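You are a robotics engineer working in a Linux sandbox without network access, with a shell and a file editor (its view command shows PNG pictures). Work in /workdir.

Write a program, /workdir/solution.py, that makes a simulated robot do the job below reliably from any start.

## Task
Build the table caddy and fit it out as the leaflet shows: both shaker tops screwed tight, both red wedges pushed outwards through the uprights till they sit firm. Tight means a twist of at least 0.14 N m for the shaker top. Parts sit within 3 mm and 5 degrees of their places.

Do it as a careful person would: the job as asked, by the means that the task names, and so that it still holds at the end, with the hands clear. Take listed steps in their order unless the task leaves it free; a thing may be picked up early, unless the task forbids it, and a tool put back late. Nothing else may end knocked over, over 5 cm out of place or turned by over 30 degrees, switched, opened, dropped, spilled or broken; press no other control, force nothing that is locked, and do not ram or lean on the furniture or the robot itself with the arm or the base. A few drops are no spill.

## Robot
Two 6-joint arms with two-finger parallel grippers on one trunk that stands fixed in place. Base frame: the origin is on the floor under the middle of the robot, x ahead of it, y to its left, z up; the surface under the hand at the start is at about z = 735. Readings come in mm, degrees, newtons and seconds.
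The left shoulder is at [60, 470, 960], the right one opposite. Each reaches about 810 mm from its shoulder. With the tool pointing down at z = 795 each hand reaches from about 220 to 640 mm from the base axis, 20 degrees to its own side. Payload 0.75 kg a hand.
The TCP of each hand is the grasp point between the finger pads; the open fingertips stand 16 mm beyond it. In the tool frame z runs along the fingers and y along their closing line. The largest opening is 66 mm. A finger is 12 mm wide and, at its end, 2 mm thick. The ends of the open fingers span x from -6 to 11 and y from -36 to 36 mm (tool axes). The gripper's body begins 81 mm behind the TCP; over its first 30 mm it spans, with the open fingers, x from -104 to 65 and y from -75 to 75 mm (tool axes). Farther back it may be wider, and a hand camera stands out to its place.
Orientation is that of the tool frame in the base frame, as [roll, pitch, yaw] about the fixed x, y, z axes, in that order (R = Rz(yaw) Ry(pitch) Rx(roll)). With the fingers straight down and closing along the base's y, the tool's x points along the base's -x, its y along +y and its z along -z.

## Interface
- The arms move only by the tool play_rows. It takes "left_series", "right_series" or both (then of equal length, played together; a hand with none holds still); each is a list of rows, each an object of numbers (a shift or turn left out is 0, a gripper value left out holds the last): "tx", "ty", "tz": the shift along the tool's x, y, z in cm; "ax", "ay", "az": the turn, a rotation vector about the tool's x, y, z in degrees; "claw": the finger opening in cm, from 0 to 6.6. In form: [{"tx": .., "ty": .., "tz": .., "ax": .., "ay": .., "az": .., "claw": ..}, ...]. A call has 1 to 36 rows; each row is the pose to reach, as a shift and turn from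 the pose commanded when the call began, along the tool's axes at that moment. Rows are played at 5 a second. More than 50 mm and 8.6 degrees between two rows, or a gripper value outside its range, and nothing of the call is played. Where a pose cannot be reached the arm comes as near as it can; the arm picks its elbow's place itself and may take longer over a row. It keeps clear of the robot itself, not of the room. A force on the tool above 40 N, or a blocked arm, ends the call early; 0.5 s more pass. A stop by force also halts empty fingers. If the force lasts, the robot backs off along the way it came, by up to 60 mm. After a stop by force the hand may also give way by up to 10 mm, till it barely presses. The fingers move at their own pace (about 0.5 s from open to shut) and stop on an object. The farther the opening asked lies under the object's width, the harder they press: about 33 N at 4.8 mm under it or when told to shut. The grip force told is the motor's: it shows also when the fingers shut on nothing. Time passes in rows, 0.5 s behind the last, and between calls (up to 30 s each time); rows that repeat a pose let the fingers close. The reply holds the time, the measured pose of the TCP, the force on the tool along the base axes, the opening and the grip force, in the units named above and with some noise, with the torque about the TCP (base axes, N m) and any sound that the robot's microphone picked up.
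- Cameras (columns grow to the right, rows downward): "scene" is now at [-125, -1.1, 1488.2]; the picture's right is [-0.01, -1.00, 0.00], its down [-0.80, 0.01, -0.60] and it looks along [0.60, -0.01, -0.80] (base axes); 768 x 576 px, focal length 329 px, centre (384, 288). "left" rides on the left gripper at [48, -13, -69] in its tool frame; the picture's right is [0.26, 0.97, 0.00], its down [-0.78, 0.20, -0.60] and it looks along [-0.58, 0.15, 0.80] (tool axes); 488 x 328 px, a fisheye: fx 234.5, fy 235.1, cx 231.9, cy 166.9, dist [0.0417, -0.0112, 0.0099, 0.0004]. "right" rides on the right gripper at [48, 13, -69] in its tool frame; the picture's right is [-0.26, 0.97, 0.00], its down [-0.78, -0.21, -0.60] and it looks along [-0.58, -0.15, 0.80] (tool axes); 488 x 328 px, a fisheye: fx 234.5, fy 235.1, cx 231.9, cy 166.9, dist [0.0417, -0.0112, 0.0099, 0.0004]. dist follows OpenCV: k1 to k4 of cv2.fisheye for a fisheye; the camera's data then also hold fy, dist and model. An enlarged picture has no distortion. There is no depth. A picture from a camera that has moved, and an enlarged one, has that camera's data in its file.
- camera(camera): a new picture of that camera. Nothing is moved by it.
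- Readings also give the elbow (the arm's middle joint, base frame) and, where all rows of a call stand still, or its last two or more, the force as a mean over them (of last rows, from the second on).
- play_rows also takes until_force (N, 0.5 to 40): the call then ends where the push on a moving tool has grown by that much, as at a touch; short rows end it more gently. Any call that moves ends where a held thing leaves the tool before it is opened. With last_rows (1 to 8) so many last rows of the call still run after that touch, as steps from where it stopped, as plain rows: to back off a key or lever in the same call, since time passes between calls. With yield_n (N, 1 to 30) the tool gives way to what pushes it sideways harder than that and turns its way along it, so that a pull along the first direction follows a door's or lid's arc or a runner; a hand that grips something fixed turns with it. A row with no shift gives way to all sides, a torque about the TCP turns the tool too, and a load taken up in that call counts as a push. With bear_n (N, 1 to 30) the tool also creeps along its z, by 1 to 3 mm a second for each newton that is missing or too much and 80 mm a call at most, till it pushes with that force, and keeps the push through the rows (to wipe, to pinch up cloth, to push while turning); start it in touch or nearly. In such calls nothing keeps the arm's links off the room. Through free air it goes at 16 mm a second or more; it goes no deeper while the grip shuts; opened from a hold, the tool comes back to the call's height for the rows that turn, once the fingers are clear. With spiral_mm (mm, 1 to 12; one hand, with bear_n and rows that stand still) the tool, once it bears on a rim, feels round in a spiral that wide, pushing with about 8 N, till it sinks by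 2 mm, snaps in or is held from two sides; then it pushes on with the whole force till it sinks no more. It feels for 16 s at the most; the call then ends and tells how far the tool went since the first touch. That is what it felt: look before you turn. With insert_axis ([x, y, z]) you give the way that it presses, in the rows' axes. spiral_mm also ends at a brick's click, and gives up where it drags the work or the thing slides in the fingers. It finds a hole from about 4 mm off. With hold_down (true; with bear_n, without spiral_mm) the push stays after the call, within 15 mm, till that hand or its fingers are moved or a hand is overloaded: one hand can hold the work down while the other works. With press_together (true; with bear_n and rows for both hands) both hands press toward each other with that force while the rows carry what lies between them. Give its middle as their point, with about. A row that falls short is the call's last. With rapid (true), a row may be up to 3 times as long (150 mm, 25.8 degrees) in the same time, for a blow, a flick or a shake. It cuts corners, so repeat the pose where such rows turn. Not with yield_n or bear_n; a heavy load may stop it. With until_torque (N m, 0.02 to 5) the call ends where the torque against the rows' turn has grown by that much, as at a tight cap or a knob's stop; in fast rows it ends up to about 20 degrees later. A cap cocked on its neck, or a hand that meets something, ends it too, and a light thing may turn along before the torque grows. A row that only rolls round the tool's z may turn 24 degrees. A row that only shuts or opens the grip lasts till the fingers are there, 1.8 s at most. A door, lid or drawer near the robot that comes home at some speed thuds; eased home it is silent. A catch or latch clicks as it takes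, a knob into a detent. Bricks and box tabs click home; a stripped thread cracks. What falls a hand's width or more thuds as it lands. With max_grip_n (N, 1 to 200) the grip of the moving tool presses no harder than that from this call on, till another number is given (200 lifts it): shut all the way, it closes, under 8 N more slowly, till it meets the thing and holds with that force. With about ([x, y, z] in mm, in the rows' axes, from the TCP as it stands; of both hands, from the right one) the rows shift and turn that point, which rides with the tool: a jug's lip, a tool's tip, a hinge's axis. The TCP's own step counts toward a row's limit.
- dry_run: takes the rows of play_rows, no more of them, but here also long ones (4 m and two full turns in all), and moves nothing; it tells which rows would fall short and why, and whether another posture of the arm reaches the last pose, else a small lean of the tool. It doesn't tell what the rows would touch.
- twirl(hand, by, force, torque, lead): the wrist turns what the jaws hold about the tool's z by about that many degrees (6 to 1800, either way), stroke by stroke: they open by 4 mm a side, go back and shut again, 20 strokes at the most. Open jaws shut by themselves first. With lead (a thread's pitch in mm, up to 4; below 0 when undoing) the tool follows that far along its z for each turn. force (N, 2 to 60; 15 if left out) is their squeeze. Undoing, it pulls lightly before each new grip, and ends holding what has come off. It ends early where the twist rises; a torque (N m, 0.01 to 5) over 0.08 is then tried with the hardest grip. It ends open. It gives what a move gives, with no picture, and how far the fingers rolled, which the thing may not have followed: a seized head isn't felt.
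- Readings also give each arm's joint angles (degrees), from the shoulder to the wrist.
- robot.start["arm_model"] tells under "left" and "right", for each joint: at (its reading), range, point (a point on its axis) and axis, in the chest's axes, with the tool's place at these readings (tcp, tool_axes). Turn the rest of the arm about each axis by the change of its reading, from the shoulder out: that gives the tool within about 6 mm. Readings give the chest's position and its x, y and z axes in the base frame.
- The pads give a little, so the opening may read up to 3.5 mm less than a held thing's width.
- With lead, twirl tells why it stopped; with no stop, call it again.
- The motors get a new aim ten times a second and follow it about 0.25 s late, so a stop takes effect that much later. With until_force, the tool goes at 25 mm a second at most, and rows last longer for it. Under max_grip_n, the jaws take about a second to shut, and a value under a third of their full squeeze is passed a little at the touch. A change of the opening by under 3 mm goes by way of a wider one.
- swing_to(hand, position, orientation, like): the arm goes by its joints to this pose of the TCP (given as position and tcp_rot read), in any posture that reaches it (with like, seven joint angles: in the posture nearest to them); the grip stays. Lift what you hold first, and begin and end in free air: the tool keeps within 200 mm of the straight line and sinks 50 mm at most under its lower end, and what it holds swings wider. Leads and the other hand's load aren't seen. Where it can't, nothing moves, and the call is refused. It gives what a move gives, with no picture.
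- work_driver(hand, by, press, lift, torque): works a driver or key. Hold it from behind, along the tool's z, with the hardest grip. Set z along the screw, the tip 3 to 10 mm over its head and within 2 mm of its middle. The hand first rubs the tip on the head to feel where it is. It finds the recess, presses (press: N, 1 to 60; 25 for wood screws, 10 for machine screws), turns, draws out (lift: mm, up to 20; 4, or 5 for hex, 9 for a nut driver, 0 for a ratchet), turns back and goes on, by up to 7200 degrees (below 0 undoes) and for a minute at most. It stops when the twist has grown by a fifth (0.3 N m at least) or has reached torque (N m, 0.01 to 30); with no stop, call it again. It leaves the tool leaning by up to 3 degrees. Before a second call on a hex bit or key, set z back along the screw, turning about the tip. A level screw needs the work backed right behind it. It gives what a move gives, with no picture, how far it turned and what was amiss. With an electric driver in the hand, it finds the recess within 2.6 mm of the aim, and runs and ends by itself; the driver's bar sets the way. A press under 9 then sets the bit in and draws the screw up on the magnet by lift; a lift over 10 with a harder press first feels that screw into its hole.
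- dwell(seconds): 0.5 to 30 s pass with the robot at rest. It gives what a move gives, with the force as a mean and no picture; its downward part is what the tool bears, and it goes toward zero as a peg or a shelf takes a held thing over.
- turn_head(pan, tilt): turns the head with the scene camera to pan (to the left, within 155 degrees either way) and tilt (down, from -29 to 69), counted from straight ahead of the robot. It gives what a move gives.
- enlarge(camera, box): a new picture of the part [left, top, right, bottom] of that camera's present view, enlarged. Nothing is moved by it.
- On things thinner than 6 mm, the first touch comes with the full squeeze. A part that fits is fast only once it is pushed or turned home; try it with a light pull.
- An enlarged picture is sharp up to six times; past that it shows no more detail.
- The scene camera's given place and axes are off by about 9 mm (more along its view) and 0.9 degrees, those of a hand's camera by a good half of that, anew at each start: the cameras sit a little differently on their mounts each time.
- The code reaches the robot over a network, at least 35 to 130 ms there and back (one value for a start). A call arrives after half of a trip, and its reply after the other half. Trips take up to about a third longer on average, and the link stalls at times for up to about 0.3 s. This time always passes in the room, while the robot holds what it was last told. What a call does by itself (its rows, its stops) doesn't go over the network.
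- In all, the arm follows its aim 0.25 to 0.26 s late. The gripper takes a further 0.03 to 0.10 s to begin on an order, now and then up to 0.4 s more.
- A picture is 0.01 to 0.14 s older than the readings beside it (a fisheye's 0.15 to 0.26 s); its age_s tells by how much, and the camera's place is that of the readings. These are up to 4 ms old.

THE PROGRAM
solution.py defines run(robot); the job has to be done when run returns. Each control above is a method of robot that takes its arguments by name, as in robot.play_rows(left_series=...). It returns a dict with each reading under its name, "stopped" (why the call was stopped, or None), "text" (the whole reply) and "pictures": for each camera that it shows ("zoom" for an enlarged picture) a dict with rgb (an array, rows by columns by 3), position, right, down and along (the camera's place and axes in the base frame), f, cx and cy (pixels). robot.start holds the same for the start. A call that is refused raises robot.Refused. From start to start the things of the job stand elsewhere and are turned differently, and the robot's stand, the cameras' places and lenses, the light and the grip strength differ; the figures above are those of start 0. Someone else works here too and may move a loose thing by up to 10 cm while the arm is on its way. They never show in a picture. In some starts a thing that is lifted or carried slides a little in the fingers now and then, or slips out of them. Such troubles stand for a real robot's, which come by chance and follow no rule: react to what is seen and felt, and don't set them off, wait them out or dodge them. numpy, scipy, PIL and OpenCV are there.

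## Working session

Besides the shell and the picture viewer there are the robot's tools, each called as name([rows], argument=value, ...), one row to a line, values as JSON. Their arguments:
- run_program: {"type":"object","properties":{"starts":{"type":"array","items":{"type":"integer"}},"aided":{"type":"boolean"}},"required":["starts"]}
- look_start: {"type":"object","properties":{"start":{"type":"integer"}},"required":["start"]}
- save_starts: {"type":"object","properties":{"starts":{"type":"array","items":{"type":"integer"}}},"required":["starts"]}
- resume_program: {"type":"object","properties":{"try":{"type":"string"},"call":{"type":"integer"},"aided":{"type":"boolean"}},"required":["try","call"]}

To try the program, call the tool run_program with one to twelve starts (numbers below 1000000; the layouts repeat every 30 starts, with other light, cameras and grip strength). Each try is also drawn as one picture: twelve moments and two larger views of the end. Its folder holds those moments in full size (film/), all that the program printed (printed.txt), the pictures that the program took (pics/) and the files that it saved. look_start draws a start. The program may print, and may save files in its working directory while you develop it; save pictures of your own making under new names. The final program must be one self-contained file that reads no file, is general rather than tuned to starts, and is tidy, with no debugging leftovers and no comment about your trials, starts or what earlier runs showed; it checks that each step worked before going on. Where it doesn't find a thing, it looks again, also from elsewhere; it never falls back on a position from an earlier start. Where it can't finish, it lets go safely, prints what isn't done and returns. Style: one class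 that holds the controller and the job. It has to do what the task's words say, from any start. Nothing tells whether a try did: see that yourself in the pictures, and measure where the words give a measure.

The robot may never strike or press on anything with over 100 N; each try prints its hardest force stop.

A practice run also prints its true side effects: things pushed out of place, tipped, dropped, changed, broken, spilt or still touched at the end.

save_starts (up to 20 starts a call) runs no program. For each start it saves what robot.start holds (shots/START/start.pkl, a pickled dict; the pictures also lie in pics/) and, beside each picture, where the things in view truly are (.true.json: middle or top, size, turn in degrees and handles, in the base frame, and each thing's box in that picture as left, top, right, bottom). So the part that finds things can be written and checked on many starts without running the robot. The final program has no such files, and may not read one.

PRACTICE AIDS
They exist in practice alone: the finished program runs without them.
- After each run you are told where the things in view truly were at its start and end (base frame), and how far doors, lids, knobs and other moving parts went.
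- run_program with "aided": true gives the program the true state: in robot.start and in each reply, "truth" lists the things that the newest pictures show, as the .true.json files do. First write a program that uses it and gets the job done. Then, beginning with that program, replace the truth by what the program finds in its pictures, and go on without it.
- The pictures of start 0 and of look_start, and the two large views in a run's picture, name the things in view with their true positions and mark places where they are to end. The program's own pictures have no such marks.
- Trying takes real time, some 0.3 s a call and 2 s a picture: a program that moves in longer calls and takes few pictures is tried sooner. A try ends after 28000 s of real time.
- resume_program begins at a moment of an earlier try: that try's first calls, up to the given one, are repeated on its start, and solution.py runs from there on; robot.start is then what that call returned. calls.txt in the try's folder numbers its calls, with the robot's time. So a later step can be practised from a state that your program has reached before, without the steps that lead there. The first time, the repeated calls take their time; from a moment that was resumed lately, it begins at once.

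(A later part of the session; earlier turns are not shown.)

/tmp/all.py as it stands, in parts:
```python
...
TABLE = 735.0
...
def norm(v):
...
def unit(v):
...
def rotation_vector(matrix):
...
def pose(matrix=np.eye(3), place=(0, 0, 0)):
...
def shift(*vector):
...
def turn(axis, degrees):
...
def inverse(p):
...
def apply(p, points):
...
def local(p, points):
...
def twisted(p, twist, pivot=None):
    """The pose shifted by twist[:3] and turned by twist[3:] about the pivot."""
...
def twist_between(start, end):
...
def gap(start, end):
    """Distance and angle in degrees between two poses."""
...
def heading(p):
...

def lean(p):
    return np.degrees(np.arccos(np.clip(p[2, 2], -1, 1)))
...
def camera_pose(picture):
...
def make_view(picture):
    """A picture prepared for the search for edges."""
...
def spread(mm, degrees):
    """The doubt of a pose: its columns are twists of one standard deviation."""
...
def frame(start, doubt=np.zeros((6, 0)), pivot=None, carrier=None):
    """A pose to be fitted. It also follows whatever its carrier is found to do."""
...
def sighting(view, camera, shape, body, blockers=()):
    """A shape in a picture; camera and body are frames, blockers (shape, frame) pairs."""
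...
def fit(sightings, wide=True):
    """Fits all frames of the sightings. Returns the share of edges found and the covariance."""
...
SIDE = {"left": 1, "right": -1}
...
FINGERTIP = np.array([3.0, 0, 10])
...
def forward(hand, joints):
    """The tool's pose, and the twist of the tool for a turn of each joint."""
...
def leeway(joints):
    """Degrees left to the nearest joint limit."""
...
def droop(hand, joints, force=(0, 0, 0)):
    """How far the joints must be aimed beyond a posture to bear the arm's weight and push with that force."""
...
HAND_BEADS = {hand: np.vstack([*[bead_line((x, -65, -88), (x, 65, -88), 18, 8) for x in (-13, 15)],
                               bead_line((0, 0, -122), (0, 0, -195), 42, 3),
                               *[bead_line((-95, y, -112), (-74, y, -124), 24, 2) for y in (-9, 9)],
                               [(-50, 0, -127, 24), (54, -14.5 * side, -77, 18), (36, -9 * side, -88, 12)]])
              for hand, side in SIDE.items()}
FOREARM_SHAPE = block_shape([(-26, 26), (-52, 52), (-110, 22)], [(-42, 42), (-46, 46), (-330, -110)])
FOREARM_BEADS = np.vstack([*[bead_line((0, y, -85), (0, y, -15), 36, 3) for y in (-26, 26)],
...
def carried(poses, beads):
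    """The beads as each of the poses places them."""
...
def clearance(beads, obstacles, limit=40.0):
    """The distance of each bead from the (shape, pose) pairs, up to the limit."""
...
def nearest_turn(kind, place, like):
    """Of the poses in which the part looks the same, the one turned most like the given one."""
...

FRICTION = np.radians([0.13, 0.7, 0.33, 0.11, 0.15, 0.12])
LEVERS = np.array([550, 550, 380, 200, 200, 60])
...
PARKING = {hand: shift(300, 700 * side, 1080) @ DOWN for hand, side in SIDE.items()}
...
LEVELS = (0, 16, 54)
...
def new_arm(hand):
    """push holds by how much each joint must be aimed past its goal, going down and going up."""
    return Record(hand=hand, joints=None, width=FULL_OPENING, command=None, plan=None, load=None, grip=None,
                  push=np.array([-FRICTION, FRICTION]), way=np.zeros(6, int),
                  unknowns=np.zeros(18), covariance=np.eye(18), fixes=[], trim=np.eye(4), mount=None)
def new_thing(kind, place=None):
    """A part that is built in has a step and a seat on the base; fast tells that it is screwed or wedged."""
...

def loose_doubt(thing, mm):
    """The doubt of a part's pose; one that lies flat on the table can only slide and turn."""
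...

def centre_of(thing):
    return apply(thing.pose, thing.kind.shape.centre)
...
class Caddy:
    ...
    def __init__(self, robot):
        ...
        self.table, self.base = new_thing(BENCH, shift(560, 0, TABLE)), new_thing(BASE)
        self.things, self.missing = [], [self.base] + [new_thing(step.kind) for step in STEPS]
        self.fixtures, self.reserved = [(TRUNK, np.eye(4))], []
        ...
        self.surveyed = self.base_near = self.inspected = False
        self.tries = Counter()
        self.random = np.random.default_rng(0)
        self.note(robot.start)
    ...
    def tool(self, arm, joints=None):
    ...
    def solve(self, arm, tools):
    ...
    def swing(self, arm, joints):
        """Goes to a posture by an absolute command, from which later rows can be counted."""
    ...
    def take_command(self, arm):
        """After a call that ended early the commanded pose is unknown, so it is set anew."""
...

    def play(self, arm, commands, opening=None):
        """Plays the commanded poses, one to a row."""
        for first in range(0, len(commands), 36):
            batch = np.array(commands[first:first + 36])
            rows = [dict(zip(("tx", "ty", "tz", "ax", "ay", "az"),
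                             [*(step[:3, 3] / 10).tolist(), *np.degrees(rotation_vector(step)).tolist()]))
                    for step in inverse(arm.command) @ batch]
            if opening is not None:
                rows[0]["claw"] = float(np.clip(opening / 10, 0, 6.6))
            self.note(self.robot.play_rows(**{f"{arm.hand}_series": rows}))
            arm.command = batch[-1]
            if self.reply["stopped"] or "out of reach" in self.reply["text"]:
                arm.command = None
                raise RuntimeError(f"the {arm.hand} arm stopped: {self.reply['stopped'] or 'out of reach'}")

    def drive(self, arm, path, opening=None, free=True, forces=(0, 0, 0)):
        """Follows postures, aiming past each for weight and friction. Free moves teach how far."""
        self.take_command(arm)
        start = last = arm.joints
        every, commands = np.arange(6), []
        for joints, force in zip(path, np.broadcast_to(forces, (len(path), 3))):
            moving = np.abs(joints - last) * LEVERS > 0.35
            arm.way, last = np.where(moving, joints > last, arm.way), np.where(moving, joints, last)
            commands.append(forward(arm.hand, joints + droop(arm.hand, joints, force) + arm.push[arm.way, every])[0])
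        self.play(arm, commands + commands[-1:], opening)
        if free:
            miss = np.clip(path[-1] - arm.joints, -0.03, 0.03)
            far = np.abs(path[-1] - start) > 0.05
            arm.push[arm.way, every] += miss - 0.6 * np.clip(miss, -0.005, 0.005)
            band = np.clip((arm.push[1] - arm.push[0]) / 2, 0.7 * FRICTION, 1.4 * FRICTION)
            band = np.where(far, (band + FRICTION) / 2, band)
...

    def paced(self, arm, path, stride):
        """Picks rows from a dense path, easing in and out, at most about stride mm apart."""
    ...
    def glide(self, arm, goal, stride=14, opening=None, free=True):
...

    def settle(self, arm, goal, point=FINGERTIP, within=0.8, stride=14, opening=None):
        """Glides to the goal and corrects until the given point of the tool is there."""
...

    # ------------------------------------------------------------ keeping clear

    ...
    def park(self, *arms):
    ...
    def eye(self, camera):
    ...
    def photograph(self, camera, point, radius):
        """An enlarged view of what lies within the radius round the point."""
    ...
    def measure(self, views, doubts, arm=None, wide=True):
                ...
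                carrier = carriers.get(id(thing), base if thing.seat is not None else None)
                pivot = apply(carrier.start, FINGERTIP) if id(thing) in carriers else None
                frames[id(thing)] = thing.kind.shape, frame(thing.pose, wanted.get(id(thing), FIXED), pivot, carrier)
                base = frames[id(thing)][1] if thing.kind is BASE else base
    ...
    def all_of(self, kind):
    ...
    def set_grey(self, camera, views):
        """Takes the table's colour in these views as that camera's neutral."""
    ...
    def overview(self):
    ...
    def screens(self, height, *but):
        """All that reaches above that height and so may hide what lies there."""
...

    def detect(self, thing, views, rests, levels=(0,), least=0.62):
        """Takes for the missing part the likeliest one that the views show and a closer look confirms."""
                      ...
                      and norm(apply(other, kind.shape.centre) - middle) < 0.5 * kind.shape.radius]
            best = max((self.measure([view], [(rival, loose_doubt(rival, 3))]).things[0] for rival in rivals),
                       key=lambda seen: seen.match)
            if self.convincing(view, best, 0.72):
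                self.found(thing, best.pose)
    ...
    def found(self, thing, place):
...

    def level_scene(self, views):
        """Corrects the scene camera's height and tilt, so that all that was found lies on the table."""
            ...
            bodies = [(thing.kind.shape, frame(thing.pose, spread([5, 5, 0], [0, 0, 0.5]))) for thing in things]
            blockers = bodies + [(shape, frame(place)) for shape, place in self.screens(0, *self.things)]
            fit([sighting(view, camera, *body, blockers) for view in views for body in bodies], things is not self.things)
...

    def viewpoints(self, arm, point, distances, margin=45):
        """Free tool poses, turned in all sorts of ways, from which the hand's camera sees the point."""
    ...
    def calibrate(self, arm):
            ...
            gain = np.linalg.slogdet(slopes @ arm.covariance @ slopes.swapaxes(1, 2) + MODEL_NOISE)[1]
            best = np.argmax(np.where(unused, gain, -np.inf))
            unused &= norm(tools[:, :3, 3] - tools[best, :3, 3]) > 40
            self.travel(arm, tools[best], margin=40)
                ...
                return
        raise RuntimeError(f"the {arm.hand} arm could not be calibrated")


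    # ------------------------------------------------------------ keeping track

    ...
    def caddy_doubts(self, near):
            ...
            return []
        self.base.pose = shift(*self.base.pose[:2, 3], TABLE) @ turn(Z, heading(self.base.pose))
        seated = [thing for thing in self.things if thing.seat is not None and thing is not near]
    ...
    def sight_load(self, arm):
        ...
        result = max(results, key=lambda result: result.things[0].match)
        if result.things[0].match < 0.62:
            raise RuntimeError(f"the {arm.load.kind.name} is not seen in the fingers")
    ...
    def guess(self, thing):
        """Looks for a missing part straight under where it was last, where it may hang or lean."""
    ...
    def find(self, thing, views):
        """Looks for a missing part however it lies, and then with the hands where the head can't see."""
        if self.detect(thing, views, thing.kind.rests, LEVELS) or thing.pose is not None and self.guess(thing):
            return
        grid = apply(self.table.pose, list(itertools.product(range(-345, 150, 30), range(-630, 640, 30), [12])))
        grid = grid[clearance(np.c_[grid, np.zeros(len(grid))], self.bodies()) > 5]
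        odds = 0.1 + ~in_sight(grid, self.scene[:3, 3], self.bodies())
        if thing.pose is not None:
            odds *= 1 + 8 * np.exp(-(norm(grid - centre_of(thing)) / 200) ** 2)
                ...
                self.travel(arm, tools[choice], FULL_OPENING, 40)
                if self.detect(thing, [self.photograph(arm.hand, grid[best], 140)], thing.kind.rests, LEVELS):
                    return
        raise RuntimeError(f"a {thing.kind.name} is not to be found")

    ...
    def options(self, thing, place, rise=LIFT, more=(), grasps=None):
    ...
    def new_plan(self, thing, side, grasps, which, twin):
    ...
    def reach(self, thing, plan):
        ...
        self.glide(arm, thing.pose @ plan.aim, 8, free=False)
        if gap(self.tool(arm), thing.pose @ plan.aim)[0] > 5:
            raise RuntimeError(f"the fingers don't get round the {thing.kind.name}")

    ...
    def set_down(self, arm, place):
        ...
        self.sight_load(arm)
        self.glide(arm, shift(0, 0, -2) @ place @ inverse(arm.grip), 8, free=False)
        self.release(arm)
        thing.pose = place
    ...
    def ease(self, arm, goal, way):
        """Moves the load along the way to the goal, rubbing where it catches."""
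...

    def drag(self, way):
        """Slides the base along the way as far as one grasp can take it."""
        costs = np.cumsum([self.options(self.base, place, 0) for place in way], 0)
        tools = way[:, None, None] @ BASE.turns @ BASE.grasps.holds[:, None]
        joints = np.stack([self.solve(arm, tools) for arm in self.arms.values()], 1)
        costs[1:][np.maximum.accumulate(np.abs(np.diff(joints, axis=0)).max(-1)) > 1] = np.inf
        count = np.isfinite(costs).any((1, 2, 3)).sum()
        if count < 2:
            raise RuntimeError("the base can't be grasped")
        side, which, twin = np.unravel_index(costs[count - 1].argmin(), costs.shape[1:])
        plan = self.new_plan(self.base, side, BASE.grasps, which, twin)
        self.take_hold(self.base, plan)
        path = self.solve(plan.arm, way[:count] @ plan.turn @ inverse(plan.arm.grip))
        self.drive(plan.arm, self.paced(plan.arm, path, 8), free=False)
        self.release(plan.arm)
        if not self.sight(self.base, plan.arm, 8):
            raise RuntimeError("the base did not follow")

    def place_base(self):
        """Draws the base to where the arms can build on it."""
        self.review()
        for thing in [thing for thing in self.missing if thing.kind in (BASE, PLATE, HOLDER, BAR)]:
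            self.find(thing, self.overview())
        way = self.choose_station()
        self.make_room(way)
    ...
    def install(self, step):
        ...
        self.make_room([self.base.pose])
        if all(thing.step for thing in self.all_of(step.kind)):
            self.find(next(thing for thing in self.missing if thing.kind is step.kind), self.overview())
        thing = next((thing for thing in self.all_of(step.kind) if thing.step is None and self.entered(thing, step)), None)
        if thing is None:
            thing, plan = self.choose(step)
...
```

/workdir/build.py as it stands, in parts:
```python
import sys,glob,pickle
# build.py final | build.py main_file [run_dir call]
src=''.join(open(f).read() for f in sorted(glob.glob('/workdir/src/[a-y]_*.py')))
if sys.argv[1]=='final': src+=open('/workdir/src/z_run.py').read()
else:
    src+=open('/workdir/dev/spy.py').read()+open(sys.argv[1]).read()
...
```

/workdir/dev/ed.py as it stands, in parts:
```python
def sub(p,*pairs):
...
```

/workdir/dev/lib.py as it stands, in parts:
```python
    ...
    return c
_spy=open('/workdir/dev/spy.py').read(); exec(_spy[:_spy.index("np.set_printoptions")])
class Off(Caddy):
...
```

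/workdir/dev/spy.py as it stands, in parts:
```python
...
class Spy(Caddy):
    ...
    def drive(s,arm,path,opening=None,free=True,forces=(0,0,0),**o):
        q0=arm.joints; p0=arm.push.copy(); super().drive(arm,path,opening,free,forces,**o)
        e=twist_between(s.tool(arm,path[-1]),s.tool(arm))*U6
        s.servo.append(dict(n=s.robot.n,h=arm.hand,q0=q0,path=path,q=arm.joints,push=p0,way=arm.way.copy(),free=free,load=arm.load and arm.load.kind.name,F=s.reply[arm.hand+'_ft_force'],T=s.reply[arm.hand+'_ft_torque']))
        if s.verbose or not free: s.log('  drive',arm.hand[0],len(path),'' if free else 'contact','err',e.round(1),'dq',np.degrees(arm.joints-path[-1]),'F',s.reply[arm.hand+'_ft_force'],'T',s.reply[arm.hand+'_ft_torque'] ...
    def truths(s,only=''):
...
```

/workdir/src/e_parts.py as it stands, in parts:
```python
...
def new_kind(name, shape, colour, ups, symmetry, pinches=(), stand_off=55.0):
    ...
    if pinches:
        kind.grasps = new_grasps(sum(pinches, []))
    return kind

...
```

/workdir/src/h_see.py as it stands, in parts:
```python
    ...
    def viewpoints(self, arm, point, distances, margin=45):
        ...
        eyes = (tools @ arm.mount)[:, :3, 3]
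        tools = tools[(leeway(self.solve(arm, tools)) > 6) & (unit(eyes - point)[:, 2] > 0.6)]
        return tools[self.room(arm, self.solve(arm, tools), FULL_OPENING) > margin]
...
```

```bash
cd /workdir && export OMP_NUM_THREADS=1 && cat > dev/t30.py <<'E'
exec(open('dev/lib.py').read())
for run,a,b in (('029_start3',149,158),('029_start2',103,112),('029_start3',166,174)):
    S=pickle.load(open(f'runs/{run}/log.pkl','rb'))['servo']
    for r in S:
        if a<=r['n']<=b:
            e=twist_between(forward(r['h'],r['path'][-1])[0],forward(r['h'],r['q'])[0])[:3]
            print(r['n'],'want',np.degrees(r['path'][-1]-r['q0'])[:5],'miss',np.degrees(r['path'][-1]-r['q'])[:5],'e',e.round(1),'push',np.degrees(r['push'])[:,1:3].T.ravel())
    print(np.degrees(r['q']))
import collections
for run in ('029_start1','029_start15','029_start18','029_start3','029_start2'):
    S=pickle.load(open(f'runs/{run}/log.pkl','rb'))['servo']
    E=[norm(twist_between(forward(r['h'],r['path'][-1])[0],forward(r['h'],r['q'])[0])[:3]) for r in S if r['free']]
    print(run,len(E),np.percentile(E,[10,50,75,90,97,100]))
E
python3 dev/t30.py
```

```text
150 want [ 54.18 -15.79  32.26  -0.63 -16.4 ] miss [-0.05  0.03  0.14  0.04 -0.25] e [-0.2  0.2  0.9] push [-0.88  0.58 -0.24  0.38]
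153 want [-0.08  2.97  0.47  0.1  -3.48] miss [ 0.12  0.54 -0.39 -0.02  0.21] e [ 0.6 -0.8  2.9] push [-0.84  0.59 -0.18  0.43]
154 want [ 0.12  0.54 -0.39 -0.02  0.21] miss [ 0.13  0.19 -0.41 -0.01  0.22] e [-0.2 -1.7 -0.2] push [-0.64  0.96 -0.26  0.21]
155 want [ 0.13  0.19 -0.41 -0.01  0.22] miss [ 0.13 -0.12  0.   -0.02  0.12] e [ 0.8 -0.7 -1. ] push [-0.64  1.04 -0.49  0.21]
156 want [ 0.13 -0.12  0.   -0.02  0.12] miss [ 0.02 -0.08  0.76 -0.01 -0.69] e [1.7 1.5 2.5] push [-0.64  0.99 -0.49  0.21]
157 want [ 0.02 -0.08  0.76 -0.01 -0.69] miss [ 0.02 -0.05 -0.1   0.01  0.18] e [-0.  -0.3 -0.8] push [-0.67  0.99  0.09  0.56]
158 want [ 0.02  2.19 -0.05  0.   -2.11] miss [-0.02 -0.2  -0.52 -0.11 -0.08] e [-3.6 -2.7 -3.8] push [-0.69  0.99  0.05  0.51]
[-46.44  -5.87  93.31   2.31  91.9  -44.79]
103 want [ 93.16 -40.33   3.31  -1.19  38.09] miss [ 0.21 -0.32  0.4   0.15 -0.22] e [ 2.1 -0.4  0.3] push [-0.66  0.81 -0.44  0.45]
104 want [ 82.84  57.62 -34.73   0.05 -22.59] miss [-0.1   1.01 -1.22  0.17  0.73] e [-1.1 -0.5  3.7] push [-0.56  0.63 -0.07  0.49]
107 want [ 0.02  3.52 -0.82 -0.04 -2.15] miss [ 0.11 -0.32  0.48 -0.05 -0.24] e [ 1.2 -0.1 -0.7] push [-0.21  1.47 -1.12 -0.33]
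108 want [ 0.11 -0.32  0.48 -0.05 -0.24] miss [ 0.13 -0.3   0.44 -0.14 -0.2 ] e [ 1.1 -0.1 -0.8] push [-0.15  1.32 -0.81 -0.33]
109 want [ 0.13 -0.3   0.44 -0.14 -0.2 ] miss [ 0.13 -0.3   0.45 -0.05 -0.26] e [ 1.2 -0.4 -0.6] push [-0.28  1.32 -0.81 -0.06]
110 want [ 0.13 -0.3   0.45 -0.05 -0.26] miss [ 0.11 -0.25  0.4  -0.04 -0.24] e [ 1.  -0.3 -0.5] push [-0.4   1.32 -0.7   0.22]
111 want [ 0.11 -0.25  0.4  -0.04 -0.24] miss [ 0.02 -0.24  0.02 -0.02 -0.23] e [-1.1 -1.  -2.1] push [-0.5   1.32 -0.48  0.45]
112 want [ 0.03  1.69  0.11 -0.02 -2.25] miss [-0.21 -0.16 -0.62  0.16 -0.48] e [-5.5 -2.5 -4.3] push [-0.59  1.32 -0.47  0.46]
[-43.23  -4.97  92.4    4.14  94.74 -43.16]
166 want [ 89.23  43.14  -8.28  -0.3  -35.52] miss [ 0.32 -0.08  0.16  0.08  0.28] e [ 3.4 -0.9  0.1] push [-0.71  0.77 -0.6   0.19]
169 want [ 0.28  2.78  0.68  0.16 -3.11] miss [ 0.13  0.22  0.26  0.14 -0.3 ] e [ 2.  -0.2  2.9] push [-0.68  0.74 -0.54  0.16]
170 want [ 0.13  0.22  0.26  0.14 -0.3 ] miss [ 0.05  0.03  0.27  0.15 -0.11] e [1.6 0.4 1.4] push [-0.68  0.83 -0.54  0.26]
171 want [ 0.05  0.03  0.27  0.15 -0.11] miss [-0.   -0.22  0.22 -0.16  0.04] e [ 0.3  0.9 -0.9] push [-0.68  0.84 -0.54  0.37]
172 want [-0.   -0.22  0.22 -0.16  0.04] miss [-0.07 -0.2   0.15 -0.07  0.28] e [ 0.4  1.4 -1.1] push [-0.68  0.76 -0.47  0.46]
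173 want [-0.07 -0.2   0.15 -0.07  0.28] miss [-0.01 -0.17 -0.03 -0.05  0.17] e [-0.3  0.  -1.6] push [-0.76  0.76 -0.41  0.51]
174 want [-0.01  2.06  0.02 -0.05 -2.12] miss [ 0.1   0.05 -0.18 -0.03  0.12] e [ 0.1 -1.  -0.3] push [-0.83  0.76 -0.41  0.5 ]
[-46.44  -5.87  93.31   2.31  91.9  -44.79]
029_start1 375 [0.66 1.51 2.3  3.17 4.92 8.35]
029_start15 329 [0.6  1.37 2.1  2.79 3.59 6.51]
029_start18 358 [0.52 1.25 1.96 2.97 4.26 8.69]
029_start3 99 [0.72 1.55 2.22 3.27 3.59 4.96]
029_start2 103 [0.98 2.34 3.22 4.29 5.29 6.62]
```

```bash
cd /workdir && export OMP_NUM_THREADS=1 && cat > dev/t31.py <<'E'
exec(open('dev/lib.py').read())
D=[]
for run in ('029_start1','029_start15','029_start18','029_start3','029_start2'):
    S=pickle.load(open(f'runs/{run}/log.pkl','rb'))['servo']
    for h in SIDE:
        L=[]
        for r in S:
            if r['h']!=h or not r['free']: continue
            x=np.degrees(r['push'][r['way'],np.arange(6)]+r['path'][-1]-r['q']); sg=2*r['way']-1
            L.append(dict(x=x,sg=sg,moved=np.degrees(r['q']-r['q0'])*sg,want=np.degrees(r['path'][-1]-r['q0'])*sg,rows=len(r['path']),load=r['load'],miss=np.degrees(r['path'][-1]-r['q'])))
        D.append(L)
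A=[r for L in D for r in L]
G=lambda k:np.array([r[k] for r in A])
x,sg,mv,want,rows,miss=map(G,('x','sg','moved','want','rows','miss'))
for j in range(5):
    print('joint',j)
    for name,m in (('corr',rows<=2),('short',(rows>2)&(rows<9)),('long',rows>=9)):
        o=[]
        for s in (-1,1):
            for lo,hi in ((0.08,0.6),(0.6,5),(5,999)):
                k=m&(sg[:,j]==s)&(mv[:,j]>lo)&(mv[:,j]<=hi)
                o.append('%5.2f/%.2f/%.2f(%3d)'%(x[k,j].mean(),x[k,j].std(),np.sqrt((miss[k,j]**2).mean()),k.sum()) if k.sum()>8 else ' '*20)
        print('  %5s'%name,*o)
E
python3 dev/t31.py
```

```text
joint 0
   corr -0.13/0.09/0.08( 67)                                            0.12/0.08/0.08( 65)                                          
  short -0.12/0.11/0.11( 36) -0.16/0.10/0.10( 46)                       0.11/0.12/0.13( 57)  0.15/0.09/0.11( 57)                     
   long                                           -0.15/0.14/0.15(146)                       0.11/0.07/0.10( 19)  0.13/0.13/0.13(158)
joint 1
   corr -0.90/0.22/0.16( 75) -0.96/0.21/0.30(  9)                       0.69/0.22/0.15(144)                                          
  short -0.89/0.20/0.19( 11) -0.95/0.18/0.26( 80) -0.91/0.21/0.27( 62)  0.79/0.33/0.28( 15)  0.72/0.21/0.20(107)  0.63/0.30/0.25( 21)
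   long                      -0.91/0.29/0.22(  9) -0.72/0.26/0.32(142)                       0.72/0.34/0.31( 13)  0.78/0.28/0.33(178)
joint 2
   corr -0.28/0.27/0.22(126) -0.06/0.48/0.57( 38)                       0.33/0.30/0.21(127)  0.26/0.40/0.50( 48)                     
  short -0.28/0.25/0.22( 26) -0.34/0.30/0.31( 86) -0.45/0.46/0.40( 28)  0.31/0.21/0.20( 18)  0.33/0.36/0.38(102)  0.37/0.39/0.46( 34)
   long                      -0.24/0.33/0.38(  9) -0.44/0.48/0.50(165)                       0.37/0.26/0.46( 16)  0.40/0.25/0.33(159)
joint 3
   corr -0.08/0.15/0.15(117)                                            0.05/0.15/0.14(110)                                          
  short -0.12/0.18/0.20( 66) -0.08/0.24/0.22( 40) -0.27/0.14/0.26(  9)  0.04/0.14/0.15( 58)  0.07/0.34/0.35( 40)                     
   long  0.04/0.12/0.20( 16) -0.10/0.16/0.16( 23) -0.14/0.14/0.17(152)  0.02/0.08/0.13( 16)  0.04/0.15/0.20( 36)  0.10/0.18/0.21(108)
joint 4
   corr -0.08/0.24/0.19(158)  0.00/0.26/0.40( 44)                       0.14/0.23/0.19(129) -0.04/0.30/0.45( 27)                     
  short                      -0.17/0.35/0.32(114) -0.17/0.25/0.25( 46)                       0.19/0.29/0.25( 66)  0.21/0.23/0.25( 74)
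   long                      -0.07/0.18/0.28( 19) -0.13/0.24/0.27(164)                       0.15/0.24/0.33( 11)  0.20/0.27/0.31(174)
```

```bash
cd /workdir && export OMP_NUM_THREADS=1 && cat >> dev/t31.py <<'E'
print('----')
from scipy.optimize import minimize
typ=lambda r:0 if r['rows']<=2 else 1 if r['rows']<9 else 2
for j in range(5):
    def sim(p,out=False):
        mid,band,g0,g1,g2,d1,d2,gs=p; E=[]
        for L in D:
            o=0
            for r in L:
                t=typ(r); o*=(1,d1,d2)[t]; e=r['x'][j]-(mid+band*r['sg'][j]+o)
                if r['moved'][j]>0.08: E.append((t,e,r['miss'][j])); o+=(g0,g1,g2)[t]*e
                elif e*r['sg'][j]>0: o+=gs*e
        E=np.array(E)
        return E if out else (E[:,1]**2).mean()
    p=minimize(sim,[0,.3,.5,.5,.5,.9,.5,.5]).x; E=sim(p,True)
    print(j,p,'new',[round(float(np.sqrt((E[E[:,0]==t,1]**2).mean())),2) for t in range(3)],'old',[round(float(np.sqrt((E[E[:,0]==t,2]**2).mean())),2) for t in range(3)])
E
python3 dev/t31.py | sed -n '/----/,$p'
```

```text
----
0 [-0.    0.13  0.03  0.23  0.6   0.59  0.24  0.17] new [0.08, 0.1, 0.13] old [0.08, 0.11, 0.14]
1 [0.03 0.78 0.13 0.21 0.05 1.   0.87 0.13] new [0.19, 0.22, 0.28] old [0.16, 0.24, 0.32]
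2 [-0.01  0.34  0.02  0.14  0.07  1.08  0.9   0.12] new [0.3, 0.3, 0.38] old [0.33, 0.35, 0.42]
3 [-0.02  0.09  0.13  0.23  0.27  0.89  0.32  0.1 ] new [0.14, 0.25, 0.16] old [0.17, 0.26, 0.18]
4 [0.03 0.14 0.09 0.26 0.26 1.02 0.36 0.18] new [0.23, 0.28, 0.25] old [0.25, 0.29, 0.29]
```

```bash
cd /workdir && grep "pierced" tab.txt | head -3 | cut -c1-120; ./show.sh 029_start2 10 16 150; ./show.sh 029_start1 10 16 150 | grep -i plate; grep -n "BATTENS\|TABLE + 8\|TABLE + 16" dev/src_v1/*.py | cut -c1-200
```

```text
    pierced plate      [565.0, 250.0, 755.0] [256.0, 200.0, 8.0] -90.0 0 [751.0, 759.0] 
    pierced plate      [515.0, 400.0, 755.0] [256.0, 200.0, 8.0] -90.0 0 [751.0, 759.0] 
    pierced plate      [465.0, 300.0, 755.0] [256.0, 200.0, 8.0] -90.0 0 [751.0, 759.0] 
[10] measure [s] m0.74 n132 s2.4 0.1s | rack m0.74 n132 [0.2 -0.5 -0.2 0.2 0.1 0.2]
[10] measure [s] m0.74 n132 s2.4 0.0s | rack m0.74 n132 [0.5 -0.7 -0.2 0.2 0.1 0]
[10] detect rack (array([515.9, -263.3, 743.8]), np.float64(-89.7), 0)
[11] measure [s] m0.63 n304 s1.5 0.1s | holder m0.63 n304 [-0.1 0 -0.2 0 0.1 0.1]
[12] measure [s] m0.78 n302 s2.6 0.1s | holder m0.78 n302 [0 -0.3 -0.2 -0.1 0.2 -0.1]
[12] measure [s] m0.78 n302 s2.7 0.1s | holder m0.78 n302 [-0.2 0 -0.2 -0.1 0.2 1]
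[12] detect holder (array([290.1, 240.2, 790.8]), np.float64(2.0), 0)
[13] measure [s] m0.63 n304 s1.6 0.1s | holder m0.63 n304 [-0.4 0.4 -0.2 0 0.1 0.1]
[13] detect holder False
[14] measure [s] m0.87 n894 s7.0 0.2s | pierced plate m0.87 n894 [8.1 3.3 -8.1 -0.6 0.9 -0.4]
[14] measure [s] m0.85 n899 s2.3 0.1s | pierced plate m0.85 n899 [0.3 0.1 0.1 0 0.2 0.4]
[14] detect pierced plate (array([466.7, 283.7, 746.9]), np.float64(-90.3), 1)
[15] measure [s] m0.82 n367 s11.2 0.1s | base m0.82 n367 [-1.5 0.8 -0.5 0.1 1.1 -0.4]
[15] detect base (array([453.8, -18.8, 742.5]), np.float64(-11.6), 1)
[16] measure [s] m0.63 n304 s1.7 0.1s | holder m0.63 n304 [-0.3 0.4 -0.2 0 0.1 -0.5]
[16] detect holder False
[13] measure [s] m0.92 n903 s2.0 0.2s | pierced plate m0.92 n903 [-0.4 -0.1 0.2 -0.4 0.5 -0.1]
[13] measure [s] m0.67 n909 s6.2 0.1s | pierced plate m0.67 n909 [-0.7 0.7 0.3 0.1 -0.6 1.1]
[13] detect pierced plate (array([507.1, 387 , 755.2]), np.float64(-90.6), 1)
dev/src_v1/e_parts.py:58:BATTENS = block_shape([(-128, 128), (-100, 100), (-16, -8)])
dev/src_v1/g_control.py:408:        self.fixtures += [(BATTENS, plate.pose) for plate in self.all_of(PLATE) if plate.pose[2, 3] > TABLE + 8]
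```

```bash
cd /workdir && cp -r src dev/src_v2 && cat > /tmp/e1.py <<'E'
exec(open('dev/ed.py').read())
# ---- servo
sub('g_control',
("FRICTION = np.radians([0.13, 0.7, 0.33, 0.11, 0.15, 0.12])","FRICTION = np.radians([0.13, 0.78, 0.34, 0.09, 0.14, 0.12])"),
('''    """push holds by how much each joint must be aimed past its goal, going down and going up."""
''','''    """Each joint is aimed past its goal by its bias, and by its friction in the way that it last went."""
'''),
("push=np.array([-FRICTION, FRICTION]), way=np.zeros(6, int),","bias=np.zeros(6), way=np.zeros(6),"),
("self.things, self.missing = [], [self.base] + [new_thing(step.kind) for step in STEPS]","self.things, self.missing = [], [self.base, new_thing(RACK)] + [new_thing(step.kind) for step in STEPS]"),
("        self.tries = Counter()\n","        self.tries, self.head_turns = Counter(), itertools.cycle([(0, 48), (-12, 52), (10, 44)])\n"),
)
cut('g_control','    def play(self','    def paced(','''    def play(self, arm, commands, opening=None):
        """Plays the commanded poses, one to a row; tells whether all were played in full."""
        for first in range(0, len(commands), 36):
            batch = np.array(commands[first:first + 36])
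            rows = [dict(zip(("tx", "ty", "tz", "ax", "ay", "az"),
                             [*(step[:3, 3] / 10).tolist(), *np.degrees(rotation_vector(step)).tolist()]))
                    for step in inverse(arm.command) @ batch]
            if opening is not None:
                rows[0]["claw"] = float(np.clip(opening / 10, 0, 6.6))
            self.note(self.robot.play_rows(**{f"{arm.hand}_series": rows}))
            arm.command = batch[-1]
            if self.reply["stopped"] or "out of reach" in self.reply["text"]:
                arm.command = None
                return False
        return True

    def drive(self, arm, path, opening=None, free=True, forces=(0, 0, 0)):
        """Follows postures, aiming past each for weight and friction. Free moves teach the bias."""
        self.take_command(arm)
        last, commands = arm.joints, []
        for joints, force in zip(path, np.broadcast_to(forces, (len(path), 3))):
            moving = np.abs(joints - last) * LEVERS > 0.35
            arm.way, last = np.where(moving, np.sign(joints - last), arm.way), np.where(moving, joints, last)
            commands.append(forward(arm.hand, joints + droop(arm.hand, joints, force) + arm.bias + arm.way * FRICTION)[0])
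        if self.play(arm, commands + commands[-1:], opening):
            arm.bias += 0.15 * free * np.clip(path[-1] - arm.joints, -0.01, 0.01)
        elif self.reply["stopped"] or gap(self.tool(arm), self.tool(arm, path[-1]))[0] > 12:
            raise RuntimeError(f"the {arm.hand} arm stopped: {self.reply['stopped'] or 'out of reach'}")

''')
cut('g_control','    def settle(self','    # ------------------------------------------------------------ keeping clear','''    def settle(self, arm, goal, point=FINGERTIP, within=0.9):
        """Glides to the goal and corrects until the given point of the tool is there."""
        self.glide(arm, goal)
        joints, lead = self.solve(arm, goal), 0
        for _ in range(4):
            if norm((apply(goal, point) - apply(self.tool(arm), point)) * [1, 1, 0.5]) < within:
                break
            miss = joints - arm.joints
            lead = np.where(miss * arm.way > 0, lead + 0.55 * miss, 0)
            self.drive(arm, [joints + lead] * 2, free=False)

    def set_opening(self, arm, opening):
        for _ in range(2):
            self.take_command(arm)
            if self.play(arm, [arm.command] * 3, opening):
                break

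''')
sub('g_control',('''def centre_of(thing):''','''def leaning_doubt(thing, eye, degrees):
    """The doubt of a part that was seen from that eye, but may be nearer or farther and lean by so much."""
    depth = 12 * np.r_[unit(centre_of(thing) - eye), 0, 0, 0]
    return np.c_[spread([2, 2, 0], [degrees, degrees, 0 if thing.kind.symmetry > 4 and lean(thing.pose) < 25 else degrees]), depth]


def centre_of(thing):'''))
# ---- survey
sub('h_see',
("def detect(self, thing, views, rests, levels=(0,), least=0.62):","def detect(self, thing, views, rests, levels=(0,), least=0.62, leaning=0):"),
("""            best = max((self.measure([view], [(rival, loose_doubt(rival, 3))]).things[0] for rival in rivals),
                       key=lambda seen: seen.match)
""","""            doubts = [leaning_doubt(rival, self.eye(camera)[:3, 3], leaning) if leaning else loose_doubt(rival, 3)
                      for rival in rivals]
            best = max((self.measure([view], [pair]).things[0] for pair in zip(rivals, doubts)), key=lambda seen: seen.match)
"""),
("""                pivot = apply(carrier.start, FINGERTIP) if id(thing) in carriers else None
""","""                pivot = apply(carrier.start, FINGERTIP) if id(thing) in carriers else None if carrier else centre_of(thing)
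"""),
("""            best = np.argmax(np.where(unused, gain, -np.inf))
""","""            best = np.argmax(np.where(unused & (leeway(self.solve(arm, tools)) > 0), gain, -np.inf))
"""),
("if result.things[0].match < 0.62:","if result.things[0].match < 0.52 or arm.width < arm.plan.width / 2:"),
)
cut('h_see','    def level_scene(','    def viewpoints(','''    def level_roughly(self):
        """Shifts and tilts the scene camera, and all that it has seen, so that this lies on the table."""
        pivot, rows, misses = self.table.pose[:3, 3], [], []
        for thing in self.things:
            corners = apply(thing.pose, thing.kind.shape.corners) - pivot
            rows.append(np.c_[np.ones(len(corners)), corners[:, 1], -corners[:, 0]])
            misses.append(thing.kind.shape.corners[:, 2] + first_level(thing) - TABLE - corners[:, 2])
        change = twisted(np.eye(4), np.r_[0, 0, np.linalg.lstsq(np.vstack(rows), np.hstack(misses), rcond=None)[0], 0], pivot)
        self.scene = change @ self.scene
        for thing in self.things:
            thing.pose = change @ thing.pose

    def level_finely(self, views, things, wide):
        """Fits the scene camera's height and tilt to things that lie flat."""
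        camera = frame(self.scene, spread([0, 0, 2], [0.15, 0.15, 0]), self.table.pose[:3, 3])
        bodies = [(thing.kind.shape, frame(laid_flat(thing.pose, first_level(thing)), spread([4, 4, 0], [0, 0, 0.5])))
                  for thing in things]
        blockers = bodies + [(shape, frame(place)) for shape, place in self.screens(0, *self.things)]
        fit([sighting(view, camera, *body, blockers) for view in views for body in bodies], wide)
        self.scene = camera.pose
        for thing, (_, body) in zip(things, bodies):
            thing.pose = body.pose

    def gather(self, views, kinds, leaning=0):
        """Finds the missing parts of these kinds that stand the right way up, the plainest first."""
        for least, kind in itertools.product((0.8, 0.62), kinds):
            for thing in [thing for thing in self.missing if thing.kind is kind]:
                if not self.detect(thing, views, kind.rests[:1], least=least, leaning=leaning):
                    break

    def survey(self):
        """Clears the view and finds the table and what stands on it."""
        for hand, arm in self.arms.items():
            picture = self.robot.camera(camera=hand)["pictures"][hand]
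            self.lenses[hand] = make_view(picture)
            arm.mount = inverse(forward(hand, arm.joints)[0]) @ camera_pose(picture)
        for arm in self.arms.values():
            self.swing(arm, self.solve(arm, PARKING[arm.hand]))
        self.things, self.missing = [], self.things + self.missing
        pan, tilt = next(self.head_turns)
        self.robot.turn_head(pan=pan, tilt=tilt)
        picture = self.robot.camera(camera="scene")["pictures"]["scene"]
        self.lenses["scene"], self.scene = make_view(picture), camera_pose(picture)
        views = self.overview()
        self.set_grey("scene", views)
        self.gather(views, (HOLDER, PLATE, BASE, RACK), leaning=1)
        if not self.things:
            raise RuntimeError("no part is in sight")
        self.level_roughly()
        closer = [self.photograph("scene", centre_of(thing), 140) for thing in self.things if thing.kind is not HOLDER]
        self.level_finely(views + closer, self.things, True)
        self.gather(views, (HOLDER, PLATE, BASE, SHAKER, POT, BAR, TOP, WEDGE, RACK))
        if not self.all_of(RACK):
            raise RuntimeError("the rack of the uprights is not in sight")
        rack, = self.all_of(RACK)
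        rack.pose = nearest_turn(RACK, laid_flat(rack.pose, TABLE), turn(Z, -90))
        self.table.pose = rack.pose @ turn(Z, 90) @ shift(40, 250, 0)
        for thing, socket in zip([thing for thing in self.missing if thing.kind is UPRIGHT], RACK_SOCKETS):
            self.found(thing, rack.pose @ socket)
        self.level_finely(views + closer, self.things + [self.table], True)
        self.fixtures += [(BACK_OF_TABLE, self.table.pose)] + [(BATTENS, plate.pose) for plate in self.all_of(PLATE)]
        self.surveyed = True

''')
sub('h_see',
("def level_finely(self, views, things, wide):","def level_finely(self, views, things):"),
("for body in bodies], wide)\n        self.scene","for body in bodies])\n        self.scene"),
("self.things, True)","self.things)"),("[self.table], True)","[self.table])"),
("self.base.pose = shift(*self.base.pose[:2, 3], TABLE) @ turn(Z, heading(self.base.pose))","self.base.pose = laid_flat(self.base.pose, TABLE)"),
("could not be calibrated\")\n\n\n","could not be calibrated\")\n\n"),
('''        """Looks for a missing part however it lies, and then with the hands where the head can't see."""
        if self.detect(thing, views, thing.kind.rests, LEVELS) or thing.pose is not None and self.guess(thing):
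            return
''','''        """Looks for a missing part however it lies, and then with the hands where the head can't see."""
        def shown_by(views):
            return any(self.detect(thing, views, thing.kind.rests, LEVELS, least, leaning) for least, leaning in ((0.62, 0), (0.5, 8)))

        if shown_by(views) or thing.pose is not None and self.guess(thing):
            return True
'''),
('''                if self.detect(thing, [self.photograph(arm.hand, grid[best], 140)], thing.kind.rests, LEVELS):
                    return
        raise RuntimeError(f"a {thing.kind.name} is not to be found")''','''                if shown_by([self.photograph(arm.hand, grid[best], 140)]):
                    break
        self.park(*self.arms.values())
        return thing not in self.missing'''),
)
sub('a_geom',('''def lean(p):''','''def laid_flat(p, z):
    return shift(*p[:2, 3], z) @ turn(Z, heading(p))


def lean(p):'''))
sub('g_control',('''def loose_doubt(''','''def first_level(thing):
    """The height at which a thing is laid out: the plate is on battens, the uprights are in their rack."""
    return TABLE + 16 * (thing.kind is PLATE) + RACK_SOCKETS[0][2, 3] * (thing.kind is UPRIGHT)


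def loose_doubt('''))
sub('j_job',
('''        for thing in [thing for thing in self.missing if thing.kind in (BASE, PLATE, HOLDER, BAR)]:
            self.find(thing, self.overview())
''','''        for thing in list(self.missing):
            if not self.find(thing, self.overview()) and thing.kind in (BASE, PLATE, HOLDER, BAR):
                raise RuntimeError(f"the {thing.kind.name} is not to be found")
'''),
('''        if all(thing.step for thing in self.all_of(step.kind)):
            self.find(next(thing for thing in self.missing if thing.kind is step.kind), self.overview())
''','''        if all(thing.step for thing in self.all_of(step.kind)):
            if not self.find(next(thing for thing in self.missing if thing.kind is step.kind), self.overview()):
                raise RuntimeError(f"the {step.name} is not to be found")
'''),
)
cut('j_job','    def drag(self','    def place_base(','''    def drag(self, way):
        """Slides the base along the way as far as one grasp can take it, best by the end that has farther to go."""
        costs = np.cumsum([self.options(self.base, place, 0) for place in way], 0)
        tools = way[:, None, None] @ BASE.turns @ BASE.grasps.holds[:, None]
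        joints = np.stack([self.solve(arm, tools) for arm in self.arms.values()], 1)
        costs[1:][np.maximum.accumulate(np.abs(np.diff(joints, axis=0)).max(-1)) > 1] = np.inf
        count = np.isfinite(costs).any((1, 2, 3)).sum()
        if count < 2:
            raise RuntimeError("the base can't be grasped")
        costs = costs[count - 1] / count - norm((tools[count - 1] - tools[0])[..., :3, 3]) / 4
        side, which, twin = np.unravel_index(costs.argmin(), costs.shape)
        plan = self.new_plan(self.base, side, BASE.grasps, which, twin)
        arm = plan.arm
        self.take_hold(self.base, plan)
        path = self.solve(arm, way[:count] @ plan.turn @ inverse(arm.grip))
        self.drive(arm, self.paced(arm, path, 8), free=False)
        # The soft arm trails the dragged base: make up for that, then take the strain off.
        self.drive(arm, np.linspace(path[-1], 2 * path[-1] - arm.joints, 4), free=False)
        self.drive(arm, [arm.joints], free=False)
        self.release(arm)
        if not self.sight(self.base, arm, 8):
            raise RuntimeError("the base did not follow")

''')
sub('i_handle',
('''        if gap(self.tool(arm), thing.pose @ plan.aim)[0] > 5:
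''','''        miss = local(thing.pose @ plan.aim, self.tool(arm)[:3, 3])
        if miss[2] < -5 or norm(miss) > 9:
'''),
('''        self.glide(arm, shift(0, 0, -2) @ place @ inverse(arm.grip), 8, free=False)
''','''        self.settle(arm, shift(0, 0, 19) @ place @ inverse(arm.grip), arm.grip[:3, 3], 1.2)
        self.ease(arm, shift(0, 0, -2) @ place @ inverse(arm.grip), -Z)
        if thing.pose[2, 3] > place[2, 3] + 7:
            raise RuntimeError(f"the {thing.kind.name} does not get down")
'''))
sub('e_parts',
('''        kind.grasps = new_grasps(sum(pinches, []))
''','''        rows = sum(pinches, [])
        holds, part = np.array([row[0] for row in rows]), [(shape, np.eye(4))]
        room = clearance(carried(holds, np.vstack(list(HAND_BEADS.values()))), part).min(1)
        kind.grasps = new_grasps(list(itertools.compress(rows, room > 0)))
        kind.grasps.costs += (50 - clearance(carried(kind.grasps.holds, HAND_CAMERA), part, 50)[:, 0]) / 6
'''))
sub('d_arm',("FOREARM_SHAPE = ","HAND_CAMERA = np.array([[48.0, 0, -69, 0]])\nFOREARM_SHAPE = "))
sub('/workdir/dev/spy.py',("p0=arm.push.copy()","p0=arm.bias.copy()"),("if s.verbose or not free:","if s.verbose or not free and len(path)!=2:"))
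E
python3 /tmp/e1.py && export OMP_NUM_THREADS=1 && python3 -c "
exec(open('dev/lib.py').read())
for k in KN.values(): print(k.name,len(k.grasps.costs),k.grasps.costs.dtype,np.percentile(k.grasps.costs,[0,25,50,100]))
" && cat dev/fake.py | head -50
```

```text
base 44 float64 [0.   0.   0.   4.73]
pierced plate 162 float64 [0.   1.   1.65 7.4 ]
handle bar 147 float64 [0.   2.   5.   6.73]
upright 252 float64 [0.   0.64 3.   9.03]
holder 104 float64 [ 0.    0.    4.7  12.18]
wedge 432 float64 [0.   3.   4.   6.69]
shaker 144 float64 [0.   0.   2.76 5.6 ]
shaker top 144 float64 [0.  0.  1.5 3. ]
toothpick pot 144 float64 [0.   0.   2.54 4.3 ]
exec(open('/workdir/dev/lib.py').read())
import traceback
class Fake(Off):
    reply={h+k:v for h in SIDE for k,v in (('_ft_torque',[0,0,0]),('_grasp_force',2))}
    def drive(s,arm,path,opening=None,free=True,forces=0):
        if opening is not None: arm.width=opening
        s.rows+=len(path); arm.joints=path[-1]
        if arm.load is not None: arm.load.pose=s.tool(arm)@arm.grip
    def set_opening(s,arm,o): arm.width=o if o else arm.plan.width
    def sight(s,*a,**k): return True
    def review(s): pass
    def sight_load(s,*a,**k): return True
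    def take_hold(s,t,plan):
        k=int(np.abs(t.kind.grasps.holds-plan.hold).sum((1,2)).argmin()); s.out.append('%s%s%d/%d'%(plan.arm.hand[0].upper(),t.kind.name.split()[-1][:2],k//72,abs(k%36-18))); super().take_hold(t,plan)
    def set_aside(s,*a): s.out.append('*'); super().set_aside(*a)
    def choose_station(s):
        t=time.time(); way=super().choose_station(); s.out.append('(%d,%d,%d %.0fs)'%(way[-1][0,3],way[-1][1,3],heading(way[-1]),time.time()-t)); return way
    def tighten(s,*a): super().tighten(*a); return True
    def regrip(s,arm,path): arm.joints=path[0]
    def drive_wedge(s,st): super().drive_wedge(st); s.occupant(st).fast=True
    def route(s,*a):
        r=super().route(*a)
        if r is None: s.out.append('!')
        return r
    def release(s,arm):
        t=arm.load; super().release(arm)
        if t and t.kind not in (BASE,WEDGE): t.pose=shift(0,0,2)@t.pose
    def recover(s):
        e=sys.exc_info()[1]; raise ValueError('%r %s'%(e,[f.name for f in traceback.extract_tb(e.__traceback__)][1:]))
import builtins
for n in eval(sys.argv[1]):
    c=stage(Fake(),n); c.rows=0; c.out=[]; t0=time.time(); print=lambda *a:0
    try: c.work()
    except ValueError as e: c.out.append('\n   FAIL %s'%e)
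    builtins.print(n,' '.join(c.out).replace('* ','*').replace('0/','' ),c.rows,'%.0fs'%(time.time()-t0),flush=True)
```

```bash
cd /workdir && cat > /tmp/e1.py <<'E'
exec(open('dev/ed.py').read())
sub('h_see',
("""        self.gather(views, (HOLDER, PLATE, BASE, SHAKER, POT, BAR, TOP, WEDGE, RACK))
""","""        self.gather(views, (HOLDER, PLATE, BASE, SHAKER, POT, BAR, RACK))
"""),
("""        self.fixtures += [(BACK_OF_TABLE""","""        self.gather(views, (HOLDER, SHAKER, POT, BAR, TOP, WEDGE))
        self.fixtures += [(BACK_OF_TABLE"""),
("(unit(eyes - point)[:, 2] > 0.6)]","(unit(eyes - point)[:, 2] > 0.6) & (tools[:, 2, 3] > TABLE + 110)]"))
E
python3 /tmp/e1.py; cat > dev/m1.py <<'E'
def main(s):
    s.survey(); s.truths()
    A=[];B=[];N=[]
    for t in s.things:
        c=[np.r_[x['centre'][:2],x['foot_top_z'][0]] for x in s.T if KN.get(x['name']) is t.kind]
        if c: A.append(t.pose[:3,3]); B.append(min(c,key=lambda p:norm(p-A[-1]))); N.append(t.kind.name.split()[-1][:2])
    A=np.array(A);B=np.array(B); a=(A-A.mean(0))@[1,1j,0]; b=(B-B.mean(0))@[1,1j,0]; r=np.vdot(a,b)/np.vdot(a,a)
    s.events.append('scale %.4f missing %s '%(abs(r),[t.kind.name for t in s.missing])+' '.join('%s%.1f'%x for x in zip(N,np.abs(a*r/abs(r)-b))))
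E
python3 build.py dev/m1.py
```

```text
(no output)
```

run_program(starts=[9,2], aided=true)

```text
start 9: the program ran to its end; ended at 21 s after 27 calls; force stops 0; side effects: none; picture: runs/030_start9/film.png
truly, at the start (base frame, mm): caddy base middle [522.0, -65.0, 743.0], turned 87.0 degrees; pierced plate middle [515.0, 250.0, 755.0], turned -90.0 degrees; handle bar middle [323.0, -82.0, 742.0], turned -77.0 degrees; dark upright middle [570.0, -260.0, 852.0], turned -90.0 degrees; red wedge middle [664.0, -374.0, 743.0], turned 111.0 degrees; lacquered holder middle [348.0, 237.0, 794.0], turned 153.0 degrees; spice shaker middle [499.0, -239.0, 772.0], turned 165.0 degrees; dark upright middle [570.0, -340.0, 852.0], turned -90.0 degrees; red wedge middle [399.0, -273.0, 743.0], turned 113.0 degrees; lacquered holder middle [343.0, 397.0, 794.0], turned 44.0 degrees; spice shaker middle [548.0, -487.0, 772.0], turned 100.0 degrees; toothpick pot middle [302.0, -391.0, 766.0], turned 167.0 degrees; shaker top middle [377.0, -357.0, 743.0], turned -106.0 degrees; shaker top middle [330.0, -524.0, 743.0], turned 79.0 degrees; leaflet middle [767.0, 51.0, 868.0], turned -88.0 degrees
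truly, at the end (base frame, mm): caddy base middle [522.0, -65.0, 743.0], turned 87.0 degrees; pierced plate middle [515.0, 250.0, 755.0], turned -90.0 degrees; handle bar middle [323.0, -82.0, 742.0], turned -77.0 degrees; dark upright middle [570.0, -260.0, 852.0], turned -90.0 degrees; red wedge middle [664.0, -374.0, 743.0], turned 111.0 degrees; lacquered holder middle [348.0, 237.0, 794.0], turned 153.0 degrees; spice shaker middle [499.0, -239.0, 772.0], turned 165.0 degrees; dark upright middle [570.0, -340.0, 852.0], turned -90.0 degrees; red wedge middle [399.0, -273.0, 743.0], turned 113.0 degrees; lacquered holder middle [343.0, 397.0, 794.0], turned 44.0 degrees; spice shaker middle [548.0, -487.0, 772.0], turned 100.0 degrees; toothpick pot middle [302.0, -391.0, 766.0], turned 167.0 degrees; shaker top middle [377.0, -357.0, 743.0], turned -106.0 degrees; shaker top middle [330.0, -524.0, 743.0], turned 79.0 degrees
                                                                                                                                                                                                                                                                                                                                                                                                                                                                                                                                                                                                                                                                                                                                                                                                                                                                                                                                                                                                                                                                                                                                                                                                                                                                                                                                                                                                                                                                                                            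                                                                                                                                                                                                                                                                                                                                                                                                                                                                                                                                                                                                                                                                                                                                                                                
EVENTS scale 0.9992 missing ['wedge'] ho0.5 ho0.3 ba0.4 pl0.5 sh0.9 sh0.3 po0.5 ba0.5 up0.3 up0.3 to0.8 to0.8 we0.4
END calibrating the left arm up305.8/3 up102.4/3 pl316.5/3 ho349.0/24 ho419.1/24 po367.9 sh245.1 sh117.9 to381.1 to257.4 ba272.9/16 we-314.7(389.3)/26 we+113.7(255.8)/154 wall 34

start 2: the program ran to its end; ended at 20 s after 30 calls; force stops 0; side effects: none; picture: runs/030_start2/film.png
truly, at the start (base frame, mm): caddy base middle [457.0, -4.0, 743.0], turned -11.0 degrees; pierced plate middle [465.0, 300.0, 755.0], turned -90.0 degrees; handle bar middle [229.0, -36.0, 742.0], turned 93.0 degrees; dark upright middle [520.0, -210.0, 852.0], turned -90.0 degrees; red wedge middle [348.0, -434.0, 743.0], turned -71.0 degrees; lacquered holder middle [290.0, 257.0, 794.0], turned -178.0 degrees; spice shaker middle [616.0, -321.0, 772.0], turned 138.0 degrees; dark upright middle [520.0, -290.0, 852.0], turned -90.0 degrees; red wedge middle [539.0, -380.0, 743.0], turned 153.0 degrees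; lacquered holder middle [300.0, 454.0, 794.0], turned 170.0 degrees; spice shaker middle [346.0, -327.0, 772.0], turned -36.0 degrees; toothpick pot middle [329.0, -236.0, 766.0], turned 45.0 degrees; shaker top middle [259.0, -461.0, 743.0], turned 41.0 degrees; shaker top middle [498.0, -441.0, 743.0], turned 27.0 degrees
truly, at the end (base frame, mm): caddy base middle [457.0, -4.0, 743.0], turned -11.0 degrees; pierced plate middle [465.0, 300.0, 755.0], turned -90.0 degrees; handle bar middle [229.0, -36.0, 742.0], turned 93.0 degrees; dark upright middle [520.0, -210.0, 852.0], turned -90.0 degrees; red wedge middle [348.0, -434.0, 743.0], turned -71.0 degrees; lacquered holder middle [290.0, 257.0, 794.0], turned -178.0 degrees; spice shaker middle [616.0, -321.0, 772.0], turned 138.0 degrees; dark upright middle [520.0, -290.0, 852.0], turned -90.0 degrees; red wedge middle [539.0, -380.0, 743.0], turned 153.0 degrees; lacquered holder middle [300.0, 454.0, 794.0], turned 170.0 degrees; spice shaker middle [346.0, -327.0, 772.0], turned -36.0 degrees; toothpick pot middle [329.0, -236.0, 766.0], turned 45.0 degrees; shaker top middle [259.0, -461.0, 743.0], turned 41.0 degrees; shaker top middle [498.0, -441.0, 743.0], turned 27.0 degrees
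                                                                                                                                                                                                                                                                                                                                                                                                                                                                                                                                                                                                                                                                                                                                                                                                                                                                                                                                                                                                                                                                                                                                                                                                                                                                                                                                                                                                                                                                                                                                                                                                                                                                                                                                                                                                                                                                                                                                                                                                                                                                                                                                                                                                                                                                                         
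EVENTS scale 0.9994 missing ['shaker'] ho0.4 ho0.4 pl0.3 ba0.3 sh0.6 po0.2 ba0.1 up0.1 up0.1 to0.8 to0.8 we0.5 we0.2
END calibrating the left arm up282.7/79 up190.3/79 pl305.6/79 ho237.5/13 ho309.4/13 po213.0 sh283.3 sh271.1 to419.2 to378.3 ba296.0/76 we-252.7(478.3)/16 we+51.7(409.4)/164 wall 34
```

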